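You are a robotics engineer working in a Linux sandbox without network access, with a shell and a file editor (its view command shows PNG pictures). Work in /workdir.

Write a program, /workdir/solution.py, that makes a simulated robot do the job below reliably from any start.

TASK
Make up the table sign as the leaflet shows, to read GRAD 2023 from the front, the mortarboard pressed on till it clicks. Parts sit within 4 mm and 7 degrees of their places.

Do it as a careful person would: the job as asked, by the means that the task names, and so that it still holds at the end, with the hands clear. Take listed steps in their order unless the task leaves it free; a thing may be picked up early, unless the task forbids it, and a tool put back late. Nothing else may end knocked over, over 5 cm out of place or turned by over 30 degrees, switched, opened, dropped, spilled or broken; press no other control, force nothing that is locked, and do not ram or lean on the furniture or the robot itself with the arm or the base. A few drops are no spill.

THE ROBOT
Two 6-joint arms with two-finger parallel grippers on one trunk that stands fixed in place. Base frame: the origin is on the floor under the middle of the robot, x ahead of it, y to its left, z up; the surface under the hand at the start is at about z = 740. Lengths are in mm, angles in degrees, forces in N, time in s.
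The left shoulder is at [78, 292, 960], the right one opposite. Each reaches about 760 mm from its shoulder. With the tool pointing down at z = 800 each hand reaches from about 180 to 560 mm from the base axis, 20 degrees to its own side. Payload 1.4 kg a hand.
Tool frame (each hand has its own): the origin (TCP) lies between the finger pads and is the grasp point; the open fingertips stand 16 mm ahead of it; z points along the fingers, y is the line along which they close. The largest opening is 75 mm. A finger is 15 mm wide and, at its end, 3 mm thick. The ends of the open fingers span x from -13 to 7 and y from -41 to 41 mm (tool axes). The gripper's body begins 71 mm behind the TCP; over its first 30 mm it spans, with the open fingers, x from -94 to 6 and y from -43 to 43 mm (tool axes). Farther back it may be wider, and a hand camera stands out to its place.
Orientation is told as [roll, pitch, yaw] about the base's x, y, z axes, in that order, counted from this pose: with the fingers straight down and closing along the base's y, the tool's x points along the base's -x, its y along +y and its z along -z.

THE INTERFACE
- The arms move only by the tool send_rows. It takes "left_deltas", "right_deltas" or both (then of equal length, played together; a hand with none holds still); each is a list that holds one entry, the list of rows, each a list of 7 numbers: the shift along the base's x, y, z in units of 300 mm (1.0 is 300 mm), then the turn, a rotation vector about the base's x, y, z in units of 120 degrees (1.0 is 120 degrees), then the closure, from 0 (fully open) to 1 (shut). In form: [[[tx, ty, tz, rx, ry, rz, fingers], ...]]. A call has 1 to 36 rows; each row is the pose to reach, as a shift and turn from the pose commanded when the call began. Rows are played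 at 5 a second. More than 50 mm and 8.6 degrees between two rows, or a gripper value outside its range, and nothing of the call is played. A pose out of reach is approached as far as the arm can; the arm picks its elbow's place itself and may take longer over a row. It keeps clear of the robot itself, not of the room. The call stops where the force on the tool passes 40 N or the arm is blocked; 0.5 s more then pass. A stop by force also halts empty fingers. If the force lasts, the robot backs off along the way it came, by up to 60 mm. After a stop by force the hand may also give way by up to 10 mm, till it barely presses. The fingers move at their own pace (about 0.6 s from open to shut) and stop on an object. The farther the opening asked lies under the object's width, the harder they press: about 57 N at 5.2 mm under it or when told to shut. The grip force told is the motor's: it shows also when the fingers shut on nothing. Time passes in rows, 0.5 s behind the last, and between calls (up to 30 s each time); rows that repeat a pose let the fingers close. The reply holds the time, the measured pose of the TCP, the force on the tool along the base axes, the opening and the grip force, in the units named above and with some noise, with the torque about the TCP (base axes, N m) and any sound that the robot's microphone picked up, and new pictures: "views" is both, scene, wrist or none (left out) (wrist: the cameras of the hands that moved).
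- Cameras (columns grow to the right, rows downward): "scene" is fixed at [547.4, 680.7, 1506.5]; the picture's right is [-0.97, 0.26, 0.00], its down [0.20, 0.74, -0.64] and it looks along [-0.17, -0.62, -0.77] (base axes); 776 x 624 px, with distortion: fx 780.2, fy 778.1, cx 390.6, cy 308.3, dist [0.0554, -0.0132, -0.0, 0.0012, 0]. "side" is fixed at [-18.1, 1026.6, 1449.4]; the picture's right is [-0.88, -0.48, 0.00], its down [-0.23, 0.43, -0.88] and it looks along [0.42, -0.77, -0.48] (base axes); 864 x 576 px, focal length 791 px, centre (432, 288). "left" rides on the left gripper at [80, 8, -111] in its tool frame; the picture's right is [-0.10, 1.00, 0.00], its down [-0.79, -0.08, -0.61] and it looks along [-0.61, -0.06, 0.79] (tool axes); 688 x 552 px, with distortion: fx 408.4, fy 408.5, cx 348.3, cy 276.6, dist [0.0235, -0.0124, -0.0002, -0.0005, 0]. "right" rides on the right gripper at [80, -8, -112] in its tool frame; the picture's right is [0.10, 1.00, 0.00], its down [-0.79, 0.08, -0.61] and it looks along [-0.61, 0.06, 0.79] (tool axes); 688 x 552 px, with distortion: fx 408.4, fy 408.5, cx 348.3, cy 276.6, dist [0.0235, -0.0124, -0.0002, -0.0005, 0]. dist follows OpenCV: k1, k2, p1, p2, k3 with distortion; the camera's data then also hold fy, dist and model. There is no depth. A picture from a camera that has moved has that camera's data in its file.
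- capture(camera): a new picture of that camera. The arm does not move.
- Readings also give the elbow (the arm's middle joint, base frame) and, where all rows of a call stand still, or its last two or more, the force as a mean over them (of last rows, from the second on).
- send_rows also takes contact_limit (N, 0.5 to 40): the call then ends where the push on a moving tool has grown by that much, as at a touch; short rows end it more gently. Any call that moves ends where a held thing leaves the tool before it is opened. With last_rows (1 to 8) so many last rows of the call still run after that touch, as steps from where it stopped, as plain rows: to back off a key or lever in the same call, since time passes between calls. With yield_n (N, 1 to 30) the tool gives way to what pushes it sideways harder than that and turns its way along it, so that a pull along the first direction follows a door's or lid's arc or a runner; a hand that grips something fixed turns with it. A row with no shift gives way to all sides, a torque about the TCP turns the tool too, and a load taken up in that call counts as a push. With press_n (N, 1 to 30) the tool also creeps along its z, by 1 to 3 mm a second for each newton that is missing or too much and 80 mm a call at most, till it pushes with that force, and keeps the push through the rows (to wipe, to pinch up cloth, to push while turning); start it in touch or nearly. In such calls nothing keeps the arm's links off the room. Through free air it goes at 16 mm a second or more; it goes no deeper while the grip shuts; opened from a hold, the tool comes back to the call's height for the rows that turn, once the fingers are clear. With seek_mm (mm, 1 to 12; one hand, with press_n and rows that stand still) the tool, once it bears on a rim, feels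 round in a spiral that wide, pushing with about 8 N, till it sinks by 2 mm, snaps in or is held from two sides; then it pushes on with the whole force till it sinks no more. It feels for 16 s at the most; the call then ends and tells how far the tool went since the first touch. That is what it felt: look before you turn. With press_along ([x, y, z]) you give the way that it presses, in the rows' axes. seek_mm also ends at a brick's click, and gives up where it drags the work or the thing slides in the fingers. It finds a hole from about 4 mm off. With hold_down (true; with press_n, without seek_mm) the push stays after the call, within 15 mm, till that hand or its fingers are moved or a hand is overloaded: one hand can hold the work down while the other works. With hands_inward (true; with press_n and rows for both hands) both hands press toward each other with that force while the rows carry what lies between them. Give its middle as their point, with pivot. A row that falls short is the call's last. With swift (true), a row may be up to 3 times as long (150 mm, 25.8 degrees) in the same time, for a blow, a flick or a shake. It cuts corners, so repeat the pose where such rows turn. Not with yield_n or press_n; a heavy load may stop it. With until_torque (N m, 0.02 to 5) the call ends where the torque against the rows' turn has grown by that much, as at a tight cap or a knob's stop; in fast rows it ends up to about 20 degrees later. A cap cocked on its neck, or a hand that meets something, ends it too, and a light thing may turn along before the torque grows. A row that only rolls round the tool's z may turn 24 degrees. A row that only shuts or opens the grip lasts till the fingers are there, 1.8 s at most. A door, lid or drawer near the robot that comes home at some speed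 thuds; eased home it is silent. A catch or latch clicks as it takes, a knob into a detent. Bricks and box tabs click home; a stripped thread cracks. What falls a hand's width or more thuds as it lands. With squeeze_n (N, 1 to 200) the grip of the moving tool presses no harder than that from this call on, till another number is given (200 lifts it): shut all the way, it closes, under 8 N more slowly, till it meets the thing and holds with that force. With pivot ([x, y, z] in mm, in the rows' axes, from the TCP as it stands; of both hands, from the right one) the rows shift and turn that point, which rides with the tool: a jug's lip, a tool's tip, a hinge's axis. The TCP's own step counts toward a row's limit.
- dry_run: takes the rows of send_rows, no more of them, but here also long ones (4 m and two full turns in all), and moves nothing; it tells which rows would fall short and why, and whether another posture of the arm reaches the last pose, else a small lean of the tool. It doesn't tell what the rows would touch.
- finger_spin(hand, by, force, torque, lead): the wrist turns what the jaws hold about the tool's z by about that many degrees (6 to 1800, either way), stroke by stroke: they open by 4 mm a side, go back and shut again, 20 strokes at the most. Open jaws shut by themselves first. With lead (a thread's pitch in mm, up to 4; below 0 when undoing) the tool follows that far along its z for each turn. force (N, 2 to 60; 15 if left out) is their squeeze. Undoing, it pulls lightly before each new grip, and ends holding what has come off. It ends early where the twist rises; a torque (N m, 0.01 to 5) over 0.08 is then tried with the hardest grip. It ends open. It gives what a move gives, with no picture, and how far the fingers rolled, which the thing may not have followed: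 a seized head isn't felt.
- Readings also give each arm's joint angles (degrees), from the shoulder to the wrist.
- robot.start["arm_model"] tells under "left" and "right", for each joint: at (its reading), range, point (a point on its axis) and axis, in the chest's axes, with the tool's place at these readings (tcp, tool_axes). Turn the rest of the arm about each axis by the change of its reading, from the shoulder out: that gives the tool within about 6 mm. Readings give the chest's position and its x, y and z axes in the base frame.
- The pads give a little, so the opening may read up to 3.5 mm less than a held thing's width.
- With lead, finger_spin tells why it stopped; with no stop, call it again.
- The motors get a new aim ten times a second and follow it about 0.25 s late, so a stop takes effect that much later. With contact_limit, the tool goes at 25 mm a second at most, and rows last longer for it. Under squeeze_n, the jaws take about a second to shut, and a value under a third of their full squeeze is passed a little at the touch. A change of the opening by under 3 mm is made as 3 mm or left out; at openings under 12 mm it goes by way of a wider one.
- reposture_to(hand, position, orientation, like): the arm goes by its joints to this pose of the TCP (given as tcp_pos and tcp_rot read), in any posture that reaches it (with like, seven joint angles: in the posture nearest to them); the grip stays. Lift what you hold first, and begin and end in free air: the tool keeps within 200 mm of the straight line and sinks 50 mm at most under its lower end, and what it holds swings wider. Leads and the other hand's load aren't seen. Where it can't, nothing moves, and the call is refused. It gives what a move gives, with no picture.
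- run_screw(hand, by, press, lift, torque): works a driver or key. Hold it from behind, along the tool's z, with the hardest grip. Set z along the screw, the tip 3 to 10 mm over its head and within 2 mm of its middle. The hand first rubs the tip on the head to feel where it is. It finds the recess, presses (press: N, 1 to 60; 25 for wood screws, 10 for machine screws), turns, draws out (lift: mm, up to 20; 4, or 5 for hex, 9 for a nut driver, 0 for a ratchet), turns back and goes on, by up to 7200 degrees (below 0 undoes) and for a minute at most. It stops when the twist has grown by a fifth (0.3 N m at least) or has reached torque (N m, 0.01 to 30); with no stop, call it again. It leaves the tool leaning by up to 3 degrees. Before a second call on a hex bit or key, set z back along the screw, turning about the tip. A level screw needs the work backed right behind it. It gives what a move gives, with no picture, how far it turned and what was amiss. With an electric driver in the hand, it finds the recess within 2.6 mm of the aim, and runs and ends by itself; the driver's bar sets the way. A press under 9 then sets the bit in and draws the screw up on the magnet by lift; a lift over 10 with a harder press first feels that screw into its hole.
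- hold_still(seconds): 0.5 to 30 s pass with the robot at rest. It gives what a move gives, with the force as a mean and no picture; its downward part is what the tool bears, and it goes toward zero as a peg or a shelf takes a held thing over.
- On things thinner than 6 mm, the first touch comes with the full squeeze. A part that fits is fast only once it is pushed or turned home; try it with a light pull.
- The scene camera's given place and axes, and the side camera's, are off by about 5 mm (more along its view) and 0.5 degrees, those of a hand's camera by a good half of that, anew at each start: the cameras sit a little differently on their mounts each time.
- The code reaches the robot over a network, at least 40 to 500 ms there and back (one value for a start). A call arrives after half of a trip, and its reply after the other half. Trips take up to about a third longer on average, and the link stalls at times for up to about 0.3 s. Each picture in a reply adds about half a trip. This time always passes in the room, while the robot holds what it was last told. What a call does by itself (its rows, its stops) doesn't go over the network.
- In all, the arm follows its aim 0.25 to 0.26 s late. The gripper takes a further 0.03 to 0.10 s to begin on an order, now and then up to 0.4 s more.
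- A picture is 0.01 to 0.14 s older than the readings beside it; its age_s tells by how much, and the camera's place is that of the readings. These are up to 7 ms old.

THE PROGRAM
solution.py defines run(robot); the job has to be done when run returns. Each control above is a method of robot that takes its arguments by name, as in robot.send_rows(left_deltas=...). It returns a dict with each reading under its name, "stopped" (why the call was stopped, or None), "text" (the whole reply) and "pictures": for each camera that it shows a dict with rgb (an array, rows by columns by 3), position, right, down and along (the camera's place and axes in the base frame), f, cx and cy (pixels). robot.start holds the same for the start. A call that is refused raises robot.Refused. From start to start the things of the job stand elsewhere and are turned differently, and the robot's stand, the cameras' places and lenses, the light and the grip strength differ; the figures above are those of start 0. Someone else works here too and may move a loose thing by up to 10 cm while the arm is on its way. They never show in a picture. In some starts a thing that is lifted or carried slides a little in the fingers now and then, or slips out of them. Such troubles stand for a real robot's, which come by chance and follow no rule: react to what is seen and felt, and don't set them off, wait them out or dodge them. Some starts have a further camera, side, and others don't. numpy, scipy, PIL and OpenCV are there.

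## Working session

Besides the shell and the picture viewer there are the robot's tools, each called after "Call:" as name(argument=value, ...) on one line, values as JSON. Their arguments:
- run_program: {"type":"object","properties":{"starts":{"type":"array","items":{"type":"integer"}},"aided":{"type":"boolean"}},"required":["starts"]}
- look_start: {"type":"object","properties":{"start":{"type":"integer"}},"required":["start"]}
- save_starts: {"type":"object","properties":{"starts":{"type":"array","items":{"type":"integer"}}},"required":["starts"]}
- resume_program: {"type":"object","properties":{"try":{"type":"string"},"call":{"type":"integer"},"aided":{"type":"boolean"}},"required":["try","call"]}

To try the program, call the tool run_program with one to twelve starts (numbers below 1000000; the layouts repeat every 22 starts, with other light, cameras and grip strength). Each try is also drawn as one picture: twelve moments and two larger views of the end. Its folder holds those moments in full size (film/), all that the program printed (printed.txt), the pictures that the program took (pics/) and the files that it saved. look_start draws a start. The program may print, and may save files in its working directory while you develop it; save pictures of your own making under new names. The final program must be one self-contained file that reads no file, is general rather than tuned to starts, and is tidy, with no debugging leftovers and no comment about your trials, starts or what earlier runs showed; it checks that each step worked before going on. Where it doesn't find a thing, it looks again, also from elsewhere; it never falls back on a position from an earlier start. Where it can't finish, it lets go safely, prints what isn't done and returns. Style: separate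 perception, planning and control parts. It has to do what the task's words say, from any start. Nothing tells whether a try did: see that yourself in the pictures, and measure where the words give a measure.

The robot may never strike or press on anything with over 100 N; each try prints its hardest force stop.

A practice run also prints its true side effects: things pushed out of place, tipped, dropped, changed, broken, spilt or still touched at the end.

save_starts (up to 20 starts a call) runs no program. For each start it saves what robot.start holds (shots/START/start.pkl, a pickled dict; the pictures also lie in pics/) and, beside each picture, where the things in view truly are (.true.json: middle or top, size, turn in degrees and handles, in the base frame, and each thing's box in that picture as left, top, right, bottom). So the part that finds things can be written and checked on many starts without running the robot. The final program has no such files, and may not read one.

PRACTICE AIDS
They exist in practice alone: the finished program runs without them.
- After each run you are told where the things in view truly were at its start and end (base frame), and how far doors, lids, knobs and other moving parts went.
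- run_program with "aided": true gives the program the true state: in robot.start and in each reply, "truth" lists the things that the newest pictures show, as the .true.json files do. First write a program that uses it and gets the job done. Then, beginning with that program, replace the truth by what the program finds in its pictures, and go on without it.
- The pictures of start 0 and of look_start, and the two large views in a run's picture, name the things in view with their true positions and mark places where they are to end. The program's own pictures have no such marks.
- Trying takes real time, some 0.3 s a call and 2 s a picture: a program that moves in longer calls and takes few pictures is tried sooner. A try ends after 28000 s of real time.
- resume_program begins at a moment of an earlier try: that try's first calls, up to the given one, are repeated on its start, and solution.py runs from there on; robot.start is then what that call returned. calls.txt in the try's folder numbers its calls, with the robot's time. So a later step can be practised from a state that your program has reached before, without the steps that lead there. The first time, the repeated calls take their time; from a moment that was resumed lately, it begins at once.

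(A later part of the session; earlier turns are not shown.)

```bash
cd /workdir; cat src/e_world.py
```

```text
# ======================================================================================
# Perception: where everything is
# ======================================================================================

# Standard deviations of a pose's step: shifts along x, y, z and turns about them.
ON_TABLE = (20, 20, 0.15, 0.1, 0.1, 20)
NUDGED = (2, 2, 0.01, 0.01, 0.01, 2)
ANY_WAY = (5, 5, 5, 6, 6, 6)
IN_SEAT = (0.3, 0.2, 1.5, 1, 1, 1)
IN_HAND = (2, 0.4, 2, 0.8, 3, 0.8)
WANDER = (0.7, 0.7, 0.7, 0.18, 0.18, 0.18)
FIT_FLOOR = (0.08, 0.08, 0.25, 0.08, 0.08, 0.05)

TABLE_AREA = ((130, -690), (820, 690))
GOOD_FIT, SURE_FIT, GOOD_LIKENESS = 0.55, 0.85, 0.6
VAGUE, SURPRISING = 7.0, 30.0

Match = collections.namedtuple("Match", "likeness kind pose")


def variances(deviations):
    return np.diag(np.square(deviations, dtype=float))


class Frame:
    """A camera or a thing: a pose that is known against a parent, or against the base."""

    def __init__(self, parent=None, local=None):
        self.parent, self.local = parent, local

    @property
    def pose(self):
        return self.local if self.parent is None else self.parent.pose @ self.local


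class Thing(Frame):
    def __init__(self, kind):
        super().__init__()
        self.kind, self.shape = kind, shape_of(kind)
        self.colour = {"plinth": NAVY, "cap": BLACK}.get(kind, GOLD if kind.isalpha() else WHITE)
        self.handled = False
        # The cameras that have seen it where it lies, and how often in a row it has been missed.
        self.witnesses, self.misses = set(), 0

    @property
    def known(self):
        return self.local is not None and (self.parent is None or isinstance(self.parent, Arm)
                                           or self.parent.known)

    @property
    def middle(self):
        return apply(self.pose, self.shape.centre)


class Estimator:
    """A Kalman filter over poses and over the arms' errors, six numbers to a block."""

    def __init__(self):
        self.blocks = {}
        self.covariance = np.zeros((0, 0))

    def add(self, owner, name, deviations):
        size = len(self.covariance)
        self.blocks[owner, name] = slice(size, size + 6)
        self.covariance = np.pad(self.covariance, (0, 6))
        self.loosen(owner, name, variances(deviations))

    def loosen(self, owner, name, covariance, keep=1.0):
        """Keeps that share of what is known of a block, and adds to its uncertainty."""
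        block = self.blocks[owner, name]
        self.covariance[block] *= keep
        self.covariance[:, block] *= keep
        self.covariance[block, block] += covariance

    def save(self):
        return self.covariance.copy(), {key: getattr(*key) for key in self.blocks}

    def restore(self, saved):
        covariance, values = saved
        self.covariance = covariance.copy()
        for key, value in values.items():
            setattr(*key, value)

    def jacobian(self, frame):
        """How a frame's pose in the base depends on the blocks."""
        J = np.zeros((6, len(self.covariance)))
        if isinstance(frame, Arm):
            joints = tool_jacobian(frame.hand, frame.q)
            J[:, self.blocks[frame, "offsets"]] = joints
            J[:, self.blocks[frame, "flex"]] = joints * gravity_levers(frame.hand, frame.q)
            J[:, self.blocks[frame, "base"]] = lever(frame.read[:3, 3] - frame.base[:3, 3])
            J[:, self.blocks[frame, "wander"]] = np.eye(6)
        elif frame.parent is None:
            J[:, self.blocks[frame, "local"]] = np.eye(6)
        else:
            parent = frame.parent.pose
            J = lever(parent[:3, :3] @ frame.local[:3, 3]) @ self.jacobian(frame.parent)
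            J[:, self.blocks[frame, "local"]] = in_axes(parent)
        return J

    def relative(self, frame, viewer):
        """A frame's pose in the viewer's frame, and how that depends on the blocks."""
        seen, eye = frame.pose, viewer.pose
        J = self.jacobian(frame) - lever(seen[:3, 3] - eye[:3, 3]) @ self.jacobian(viewer)
        return inverse(eye) @ seen, in_axes(eye).T @ J

    def predict(self, frame, viewer):
        T, J = self.relative(frame, viewer)
        return T, J @ self.covariance @ J.T + 1e-6 * np.eye(6)

    @staticmethod
    def _softened(fit):
        soften = np.linalg.inv(np.eye(6) + fit.information @ variances(FIT_FLOOR))
        return soften @ fit.information, soften @ fit.gradient

    def surprise(self, frame, viewer, fit):
        """The squared Mahalanobis distance between a fit and what was expected."""
        T, expected = self.predict(frame, viewer)
        H, gradient = self._softened(fit)
        pull = H @ difference(fit.pose, T) + gradient
        return pull @ np.linalg.solve(H @ expected @ H + H + 1e-4 * np.eye(6), pull)

    def absorb(self, frame, viewer, fit):
        H, gradient = self._softened(fit)
        total = np.zeros(len(self.covariance))
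        for _ in range(2):
            T, J = self.relative(frame, viewer)
            spread = self.covariance @ J.T
            gain = spread @ np.linalg.inv(np.eye(6) + H @ J @ spread)
            step = gain @ (H @ (difference(fit.pose, T) + J @ total) + gradient) - total
            total += step
            for (owner, name), block in self.blocks.items():
                value = getattr(owner, name)
                if value is not None and step[block].any():
                    setattr(owner, name,
                            nudged(value, step[block]) if value.ndim == 2 else value + step[block])
        self.covariance -= gain @ H @ spread.T
        self.covariance = (self.covariance + self.covariance.T) / 2


class World:
    """The arms, cameras and things, kept up to date from readings and pictures."""

    def __init__(self, start):
        self.random = np.random.default_rng(0)
        self.filter = Estimator()
        self.arms = {hand: Arm(hand) for hand in HANDS}
        for arm in self.arms.values():
            arm.take(start)
            self.filter.add(arm, "offsets", (1.0, 0.8, 0.8, 1.8, 1.8, 1.8))
            self.filter.add(arm, "flex", (0.01, 0.1, 0.1, 0.2, 0.25, 0.1))
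            self.filter.add(arm, "base", (5, 5, 4, 0.5, 0.5, 0.5))
            self.filter.add(arm, "wander", WANDER)
        self.plinth = Thing("plinth")
        self.parts = [Thing(kind) for kind in KINDS]
        self.things = [self.plinth] + self.parts
        for thing in self.things:
            self.filter.add(thing, "local", ON_TABLE)
        self.leaflet = Thing("leaflet")
        self.cameras = {}
        for name in CAMERAS:
            self._add_camera(Picture(name, start["pictures"][name]))
        self.prior = self.filter.save()

    def start_afresh(self):
        """Forgets the errors of arms and cameras, and the places of the things on the table."""
        seated = [(part, part.local) for part in self.parts if part.parent is self.plinth]
        self.filter.restore(self.prior)
        for part, local in seated:
            self.put(part, self.plinth, local, IN_SEAT)

    def _add_camera(self, picture):
        arm = self.arms.get(picture.camera)
        camera = self.cameras[picture.camera] = Frame(arm, picture.eye)
        if arm is None:
            self.filter.add(camera, "local", (7, 7, 7, 0.5, 0.5, 0.5))
            return
        camera.local = inverse(arm.read) @ picture.eye
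        self.filter.add(camera, "local", (3.5, 2.5, 3.5, 0.25, 0.25, 0.25))
        fit = fit_fingers(picture, arm.opening, *self.filter.predict(arm, camera), self.random)
        if fit.score > GOOD_FIT:
            self.filter.absorb(arm, camera, fit)

    def take(self, reply):
        """Takes in the arms' readings; what was learnt of an arm's small errors fades as it moves."""
        for arm in self.arms.values():
            before = arm.q
            arm.take(reply)
            keep = np.exp(-abs(arm.q - before).max() / 25 - 0.01)
            arm.wander = arm.wander * keep
            self.filter.loosen(arm, "wander", (1 - keep ** 2) * variances(WANDER), keep)
            part = self.held(arm.hand)
            if part is not None:
                self.filter.loosen(part, "local", 0.01 * self._stir(part))

    def put(self, thing, parent, local, deviations):
        """Gives a thing a new pose; the deviations are in its parent's axes."""
        thing.parent, thing.local = parent, local
        thing.witnesses, thing.misses = set(), 0
        self.filter.loosen(thing, "local", variances(deviations), keep=0.0)

    def lose(self, thing):
        thing.parent = thing.local = None

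    def attach(self, part, hand, grasp):
        """A hand has shut on a part, which squares it and centres it between the pads."""
        local = inverse(self.arms[hand].pose) @ part.pose
        local = turn(np.cross(local[:3, :3] @ grasp[:3, 1], Y) / RAD) @ local
        local = shift(y=-(local @ grasp)[1, 3]) @ local
        self.put(part, self.arms[hand], local, IN_HAND)
        part.handled = True

    def held(self, hand):
        return next((part for part in self.parts if part.parent is self.arms[hand]), None)

    def occupant(self, step):
        """The part that sits in the seat of a step as it should, or None."""
        kind, seat = SEATS[step]
        middle = shift(*shape_of(kind).centre)
        return next((part for part in self.parts if part.kind == kind and part.parent is self.plinth
                     and is_near(part.local @ middle, seat @ middle, 3.2, 6.0)), None)

    def whole(self, kind):
        """The shape by which a kind of thing is recognised: the plinth's has what sits in it."""
        if kind != "plinth":
            return shape_of(kind)
        return sign_shape(tuple(step for step in range(len(SEATS)) if self.occupant(step)))

    def bodies(self, without=()):
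        """The shapes and poses of the things whose place is known."""
        return [(thing.shape, thing.pose) for thing in self.things + [self.leaflet]
                if thing.known and thing not in without]

    # ----- Following things from picture to picture

    def develop(self, camera, data):
        picture = Picture(camera, data)
        picture.eye = self.cameras[camera].pose
        if camera in HANDS:
            tool = inverse(self.cameras[camera].local)
            picture.hide([apply(tool, points)
                          for points in gripper_screens(camera, self.arms[camera].opening)])
        return picture

    def _screens(self, picture, without=()):
        """What may hide things from the camera, in its frame."""
        bodies = self.bodies(without) + [body for hand, arm in self.arms.items()
                                         if hand != picture.camera for body in arm.bodies()]
        back = inverse(self.cameras[picture.camera].pose)
        return [(shape, back @ T) for shape, T in bodies]

    def _in_view(self, picture, thing):
        """Points of a thing that are in plain view, and their share of the side that it shows."""
        T = inverse(self.cameras[picture.camera].pose) @ thing.pose
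        points, normals = (part[::len(part) // 150] for part in thing.shape.surface)
        points = apply(T, points)
        points = points[((normals @ T[:3, :3].T) * points).sum(1) < 0]
        shown = points[picture.shows(points)]
        shown = shown[~hidden(shown, self._screens(picture, [thing]), 1.0)]
        return shown, len(shown) / max(len(points), 1)

    def share_in_view(self, picture, thing):
        return self._in_view(picture, thing)[1]

    def observe(self, picture, first=()):
        """Brings the world up to date with a picture, and tells how well each thing in it fits."""
        self._take_bearings(picture)
        scores = {}
        seated = [self.occupant(step) for step in range(len(SEATS))]
        others = [thing for thing in self.things if thing.known and thing not in [*seated, *first]]
        # Things in full view go first: a piece of a thing is easily taken for another piece.
        others.sort(key=lambda thing: (self.share_in_view(picture, thing) < 0.8,
                                       self._vagueness(picture, thing)))
        for thing in [*first, *others]:
            share = self.share_in_view(picture, thing) if thing.known else 0
            least = 0.12 if thing in first or thing is self.plinth else 0.5
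            if share < least or (thing in others and self._vagueness(picture, thing) > VAGUE):
                continue
            score = self._refit(picture, thing, persist=thing in first)
            if score:
                scores[thing], thing.misses = score, 0
                thing.witnesses.add(picture.camera)
                if thing.kind == "cap":
                    self._find_tassel(picture, thing)
            elif (share > 0.6 and thing not in seated and thing.parent in (None, *scores)
                  and picture.camera in (*HANDS, *thing.witnesses) and self._is_gone(picture, thing)):
                thing.misses += 1
                if thing in first or thing.misses > 1:
                    self.lose(thing)
        for part in seated if picture.camera in HANDS and scores.get(self.plinth, 0) > 0.7 else ():
            if part is not None and self._lacks_paint(picture, part):
                self.lose(part)
        self.search(picture)
        return scores

    def _take_bearings(self, picture):
        """While a camera's pose is vague, one thing is easily taken for another. Each is fitted
        in turn, and the fit is kept that the rest of the picture bears out best."""
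        things = [thing for thing in self.things if thing.known and not isinstance(thing.parent, Arm)]
        shares = {thing: self.share_in_view(picture, thing) for thing in things
                  if thing.parent is None and self._vagueness(picture, thing) > VAGUE}
        before = best = self.filter.save()
        most = 0.0
        for anchor in sorted(shares, key=shares.get, reverse=True):
            score = shares[anchor] > 0.4 and self._refit(picture, anchor, False)
            if score:
                votes = [-1 if self._is_gone(picture, thing) else 1 for thing in things
                         if thing is not anchor and self.share_in_view(picture, thing) > 0.6]
                support = sum(votes) + 4 * (score - 0.68)
                if support > most:
                    most, best = support, self.filter.save()
                self.filter.restore(before)
                if len(votes) > 1 and min(votes) > 0:
                    break
        self.filter.restore(best)

    def _lacks_paint(self, picture, part):
        """Whether a seated part's place is in view and doesn't have its colour."""
        points, share = self._in_view(picture, part)
        if share < 0.6:
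            return False
        bright, yellow = picture.tones_at(points[None], 1.0)[0].T
        painted = {GOLD: yellow > 0.3, WHITE: bright + yellow > -0.9, BLACK: bright < -0.2}
        return painted[part.colour].mean() < 0.25

    def _vagueness(self, picture, thing):
        """How far a thing may lie beside its place as the camera sees it."""
        covariance = self.filter.predict(thing, self.cameras[picture.camera])[1]
        return np.sqrt(covariance[0, 0] + covariance[1, 1])

    def _look_for(self, picture, thing, within):
        """How like a thing the picture is near its place, and where it shows the thing's middle."""
        back = inverse(self.cameras[picture.camera].pose)
        shape, own = self.whole(thing.kind), [one for one in self.things if thing in (one, one.parent)]
        patch = Patch(picture, apply(back @ thing.pose, shape.centre), shape.radius + within,
                      shape.grain, back[:3, 2], self._screens(picture, own))
        likeness, found = patch.match(shape, back @ thing.pose)
        return likeness, found - patch.centre, patch.axes[:, :2]

    def _is_gone(self, picture, thing):
        likeness, offset, _ = self._look_for(picture, thing, 10)
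        return likeness < GOOD_LIKENESS - 0.1 or np.linalg.norm(offset) > 12

    def _narrowed(self, picture, thing, T, covariance):
        """A vague pose and its covariance, once the thing's look has been matched in the picture."""
        likeness, offset, axes = self._look_for(picture, thing, 45)
        if likeness < GOOD_LIKENESS:
            return T, covariance
        H = axes.T @ lever(T[:3, :3] @ thing.shape.centre)[:3]
        gain = covariance @ H.T @ np.linalg.inv(H @ covariance @ H.T + thing.shape.grain ** 2 * np.eye(2))
        return nudged(T, gain @ axes.T @ offset), covariance - gain @ H @ covariance

    def _find_tassel(self, picture, cap):
        """Turns the square cap by quarters till its cord lies where the picture shows it."""
        T = inverse(self.cameras[picture.camera].pose) @ cap.pose
        cord = lattice((-1.5, -25, BOARD_TOP + 0.5), (1.5, -9, BOARD_TOP + 0.5), 0.75)
        cords = apply(T @ rot_z([0, 90, 180, 270]), cord)
        points = cords.reshape(-1, 3)
        shown = picture.shows(points) & ~hidden(points, self._screens(picture, [cap]), 1.0)
        yellow = picture.tones_at(cords, 0.5)[..., 1] * shown.reshape(4, -1)
        yellow = np.percentile(yellow, 80, axis=1)
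        if T[:3, 2] @ T[:3, 3] < 0 and yellow.max() > np.sort(yellow)[-2] + 0.2:
            cap.local = cap.local @ rot_z(90 * yellow.argmax())

    def _stir(self, thing):
        """How a thing may have been nudged or have slid, in its parent's axes."""
        if thing.parent is self.plinth:
            return variances((0.4, 0.3, 2.5, 1.2, 1.2, 0.8))
        if thing.parent is not None:
            return variances((2.5, 0.2, 2.5, 0.5, 5, 0.5))
        return variances(NUDGED if lies_flat(thing) else ANY_WAY)

    def _refit(self, picture, thing, persist):
        """Fits a thing near its pose, farther off only if need be, and gives the fit's score."""
        camera = self.cameras[picture.camera]
        screens = self._screens(picture, [thing])
        T, covariance = self.filter.predict(thing, camera)
        if self._vagueness(picture, thing) > VAGUE:
            T, covariance = self._narrowed(picture, thing, T, covariance)
        axes = in_axes(inverse(camera.pose) @ (thing.parent.pose if thing.parent else np.eye(4)))
        stir = self._stir(thing)
        best = None
        for widen in (0.05,) if is_edge_on(thing, T) else (0.1, 1, 4, 9) if persist else (0.1, 1):
            loose = covariance + widen * axes @ stir @ axes.T
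            fit = fit_shape(picture, thing.shape, T, loose, screens, self.random)
            if fit is None:
                break
            if ((is_edge_on(thing, T) or is_edge_on(thing, fit.pose))
                    and self.filter.surprise(thing, camera, fit) > SURPRISING):
                continue
            if best is None or fit.score > best.score + 0.07:
                best = fit
            if best.score > 0.72:
                break
        if best is None or best.score < GOOD_FIT:
            return 0.0
        for _ in range(3):
            if self.filter.surprise(thing, camera, best) < SURPRISING:
                break
            self.filter.loosen(thing, "local", stir)
            stir = 4 * stir
        self.filter.absorb(thing, camera, best)
        return best.score

    # ----- Searching for things

    def search(self, picture):
        """Looks in the seats and all over the table for the things whose place isn't known."""
        for step, (kind, seat) in enumerate(SEATS):
            part = next((part for part in self.parts if part.kind == kind and part.handled
                         and part.local is None), None)
            if part is not None and self.plinth.known and self.occupant(step) is None:
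                self.put(part, self.plinth, seat, IN_SEAT)
                if self.share_in_view(picture, part) < 0.4 or self._refit(picture, part, False) < 0.65:
                    self.lose(part)
        for colour in (NAVY, GOLD, WHITE, BLACK):
            # While the plinth is lost, the parts that sit in it would be taken for loose ones.
            if colour != NAVY and any(part.parent and not part.known for part in self.parts):
                break
            group = [thing for thing in self.things if thing.colour == colour]
            for spot in self._spots(picture, colour) if any(t.local is None for t in group) else ():
                wanted = [thing for thing in group if thing.local is None]
                if not wanted or any(shape.distance(apply(inverse(T), spot[None]))[0] < 5
                                     for shape, T in self.bodies()):
                    continue
                kind, fit, flat = self.identify(picture, spot, group, wanted)
                thing = next((thing for thing in wanted if thing.kind == kind), None)
                if thing is not None:
                    self._enter(picture, thing, fit, flat)

    def confirm(self, picture, thing):
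        """Whether a close picture bears out what a thing is and how it lies; if not, it is put right."""
        group = [one for one in self.things if one.colour == thing.colour]
        kind, fit, flat = self.identify(picture, thing.middle, group, [thing], without=[thing])
        if kind == thing.kind:
            found = self.cameras[picture.camera].pose @ fit.pose
            if any(is_near(T, thing.pose, 6, 10) for T in found @ thing.shape.symmetries):
                return True
        self.lose(thing)
        loose = [one for one in group if one.kind == kind and one.parent is None]
        if loose:
            self._enter(picture, min(loose, key=lambda one: one.known), fit, flat)
        return False

    def _enter(self, picture, thing, fit, flat):
        camera = self.cameras[picture.camera]
        T = camera.pose @ fit.pose
        if flat:
            self.put(thing, None, laid_flat(thing.shape, T), ON_TABLE)
        else:
            self.put(thing, None, T, (20, 20, 8, 15, 15, 20))
        self.filter.absorb(thing, camera, fit)
        thing.witnesses.add(picture.camera)
        if thing.kind == "cap":
            self._find_tassel(picture, thing)

    def _spots(self, picture, colour):
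        """Places on the table where the picture shows unexplained patches of a colour."""
        eye = self.cameras[picture.camera].pose
        step = 6
        xs, ys = (np.arange(low, high, step) for low, high in zip(*TABLE_AREA))
        table = np.stack(np.meshgrid(xs, ys, [TABLE_Z + 1], indexing="ij"), -1)[:, :, 0]
        points = apply(inverse(eye), table)
        shown = picture.shows(points)
        free = shown.copy()
        free[free] = ~hidden(points[free], self._screens(picture), 3.0)
        bright, yellow = np.moveaxis(picture.tones_at(points, 3.0), -1, 0)
        plain = free & (abs(bright) < 0.5) & (abs(yellow) < 0.2)
        bright = bright - (ndimage.gaussian_filter(bright * plain, 10)
                           / (ndimage.gaussian_filter(1.0 * plain, 10) + 0.01))
        likely, width, least, height = {
            NAVY: ((yellow < -0.22) & (bright < -0.3), 7, 0.3, 50),
            GOLD: (yellow > 0.4, 3, 0.2, 12),
            WHITE: ((bright > 0.2) & (abs(yellow) < 0.3), 2.5, 0.1, 15),
            BLACK: ((bright < -0.5) & (abs(yellow) < 0.22), 3, 0.4, 18)}[colour]
        density = ndimage.gaussian_filter(1.0 * (likely & free), width)
        density += self.random.uniform(0, 1e-4, density.shape)
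        peaks = (density == ndimage.maximum_filter(density, int(3 * width))) & (density > least)
        # A patch that runs out of the area is likely to be furniture or floor, and comes last.
        patches = ndimage.label(likely & shown)[0]
        outer = np.isin(patches, np.r_[patches[[0, -1]].ravel(), patches[:, [0, -1]].ravel()])
        rank = ndimage.maximum_filter(outer & likely & shown, int(2 * width)) - density
        spots = table[peaks][np.argsort(rank[peaks])]
        spots += (eye[:3, 3] - spots) * height / (eye[2, 3] - TABLE_Z)
        return spots[:14]

    def identify(self, picture, spot, group, wanted, without=()):
        """Which kind of the group lies at a spot, with its fit and whether it lies flat."""
        screens = self._screens(picture, without)
        handled = {thing.kind for thing in wanted if thing.handled}
        patch, matches = self._match_round(picture, spot, group, handled, screens)
        # A large thing's middle may lie far from the spot, where it looks otherwise.
        middle = apply(matches[0].pose, self.whole(matches[0].kind).centre)
        if np.linalg.norm(middle - spot) > 40 and matches[0].likeness > GOOD_LIKENESS / 2:
            patch, matches = self._match_round(picture, middle, group, handled, screens)
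        best = (0, None, None, False)
        for likeness, kind, T in matches[:4]:
            if likeness < max(GOOD_LIKENESS - 0.15, matches[0].likeness - 0.12):
                break
            shape = self.whole(kind)
            for flat in (True, False) if kind in handled else (True,):
                fit = self._fit_new(picture, shape, T, flat, screens)
                if fit is None or fit.score < GOOD_FIT:
                    continue
                likeness = patch.match(shape, fit.pose)[0]
                merit = likeness + 0.5 * fit.score - 0.05 * (not flat)
                if likeness > GOOD_LIKENESS and merit > best[0]:
                    best = (merit, kind, fit, flat)
        return best[1:]

    def _match_round(self, picture, spot, group, handled, screens):
        """The patch round a spot, and the resting poses of a group's kinds that look most like it."""
        eye = self.cameras[picture.camera].pose
        back, first = inverse(eye), self.whole(group[0].kind)
        patch = Patch(picture, apply(back, spot), 1.6 * first.radius, first.grain, back[:3, 2],
                      screens)
        matches = []
        for kind in dict.fromkeys(thing.kind for thing in group):
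            shape = self.whole(kind)
            for rest in shape.rests if kind in handled else shape.rests[:1]:
                tried = [(*patch.match(shape, back @ turned), turned)
                         for turned in rot_z(np.arange(0, 360, 12)) @ rest]
                for likeness, middle, turned in sorted(tried, key=lambda match: -match[0])[:2]:
                    ray = eye[:3, :3] @ middle
                    height = apply(shape.resting(turned), shape.centre)[2]
                    middle = eye[:3, 3] + ray * (height - eye[2, 3]) / ray[2]
                    matches.append(Match(likeness, kind, shape.resting(turned, *middle[:2])))
        return patch, sorted(matches, key=lambda match: -match.likeness)

    def _fit_new(self, picture, shape, T, flat, screens):
        camera = self.cameras[picture.camera]
        eye = camera.pose
        middle = apply(T, shape.centre)
        J = lever(middle - eye[:3, 3]) @ self.filter.jacobian(camera)
        # The match has fixed the middle on a ray: what the camera's error leaves open is the
        # depth along that ray and the lean.
        error = J @ self.filter.covariance @ J.T
        ray = unit(middle - eye[:3, 3])
        slide = np.diag([0.0, 0, 0, 1, 1, 0])
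        slide[:3, 2] = ray / ray[2]
        reach = 1.5 * shape.grain
        covariance = slide @ error @ slide.T + variances(
            (reach, reach, 0.2, 0.2, 0.2, 5) if flat else (reach, reach, 6, 12, 12, 6))
        axes = in_axes(eye).T @ lever(T[:3, 3] - middle)
        return fit_shape(picture, shape, inverse(eye) @ T, axes @ covariance @ axes.T, screens,
                         self.random)

    def find_leaflet(self, pictures):
        """Places the leaflet where the pictures look most like its print, if they do clearly."""
        def likeness(places, grain):
            sheet = lattice((-204, 6), (204, 291), 1.6 * grain)
            ink = sum(dark * np.clip(box_distance(sheet, low, high) / grain - 0.5, -1, 0)
                      for low, high, dark in PRINT)
            T = rot_z(places[:, 2]) @ rot_y(30)
            T[:, :3, 3] = np.c_[places[:, :2], np.full(len(places), TABLE_Z)]
            total = np.zeros(len(places))
            for picture in pictures:
                points = apply(inverse(picture.eye) @ T, np.c_[np.zeros(len(sheet)), sheet])
                shown = picture.shows(points)
                count = shown.sum(1, keepdims=True) + 1e-6
                a, b = (shown * (tone - (shown * tone).sum(1, keepdims=True) / count)
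                        for tone in (ink, picture.tones_at(points, grain / 2)[..., 0]))
                alike = (a * b).sum(1) / np.sqrt((a * a).sum(1) * (b * b).sum(1) + 10)
                total += np.sqrt(shown.mean(1)) * alike * abs(alike)
            return total

        places = lattice((560, -320, -24), (800, 320, 24), 16)
        for grain in (16, 10, 7):
            merit = likeness(places, grain)
            best = places[np.argsort(-merit)[:8]]
            around = lattice((-1, -1, -1), (1, 1, 1), 0.5) * (0.6, 0.6, 0.45) * grain
            places = (best[:, None] + around).reshape(-1, 3)
        if merit.max() > 0.5:
            self.leaflet.local = shift(*best[0, :2], TABLE_Z) @ rot_z(best[0, 2])


def is_edge_on(thing, T):
    """Seen edge on, a character fits wrong poses as well as its own, so it may not jump."""
    return thing.kind in OUTLINES and abs(unit(apply(T, thing.shape.centre)) @ T[:3, 1]) < 0.3


def nearest_rest(shape, T):
    """The way of resting that a pose is nearest to, and the angle from it."""
    cosines = [rest[2, :3] @ T[2, :3] for rest in shape.rests]
    return shape.rests[np.argmax(cosines)], np.arccos(min(max(cosines), 1.0)) / RAD


def laid_flat(shape, T):
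    """The resting pose on the table that is nearest to a pose."""
    rest, _ = nearest_rest(shape, T)
    spin = T[:3, :3] @ rest[:3, :3].T
    angle = heading((spin[0, 0] + spin[1, 1], spin[1, 0] - spin[0, 1]))
    return shape.resting(rot_z(angle) @ rest, *apply(T, shape.centre)[:2])


def lies_flat(thing):
    return is_near(thing.pose, laid_flat(thing.shape, thing.pose), 2, 2)
```

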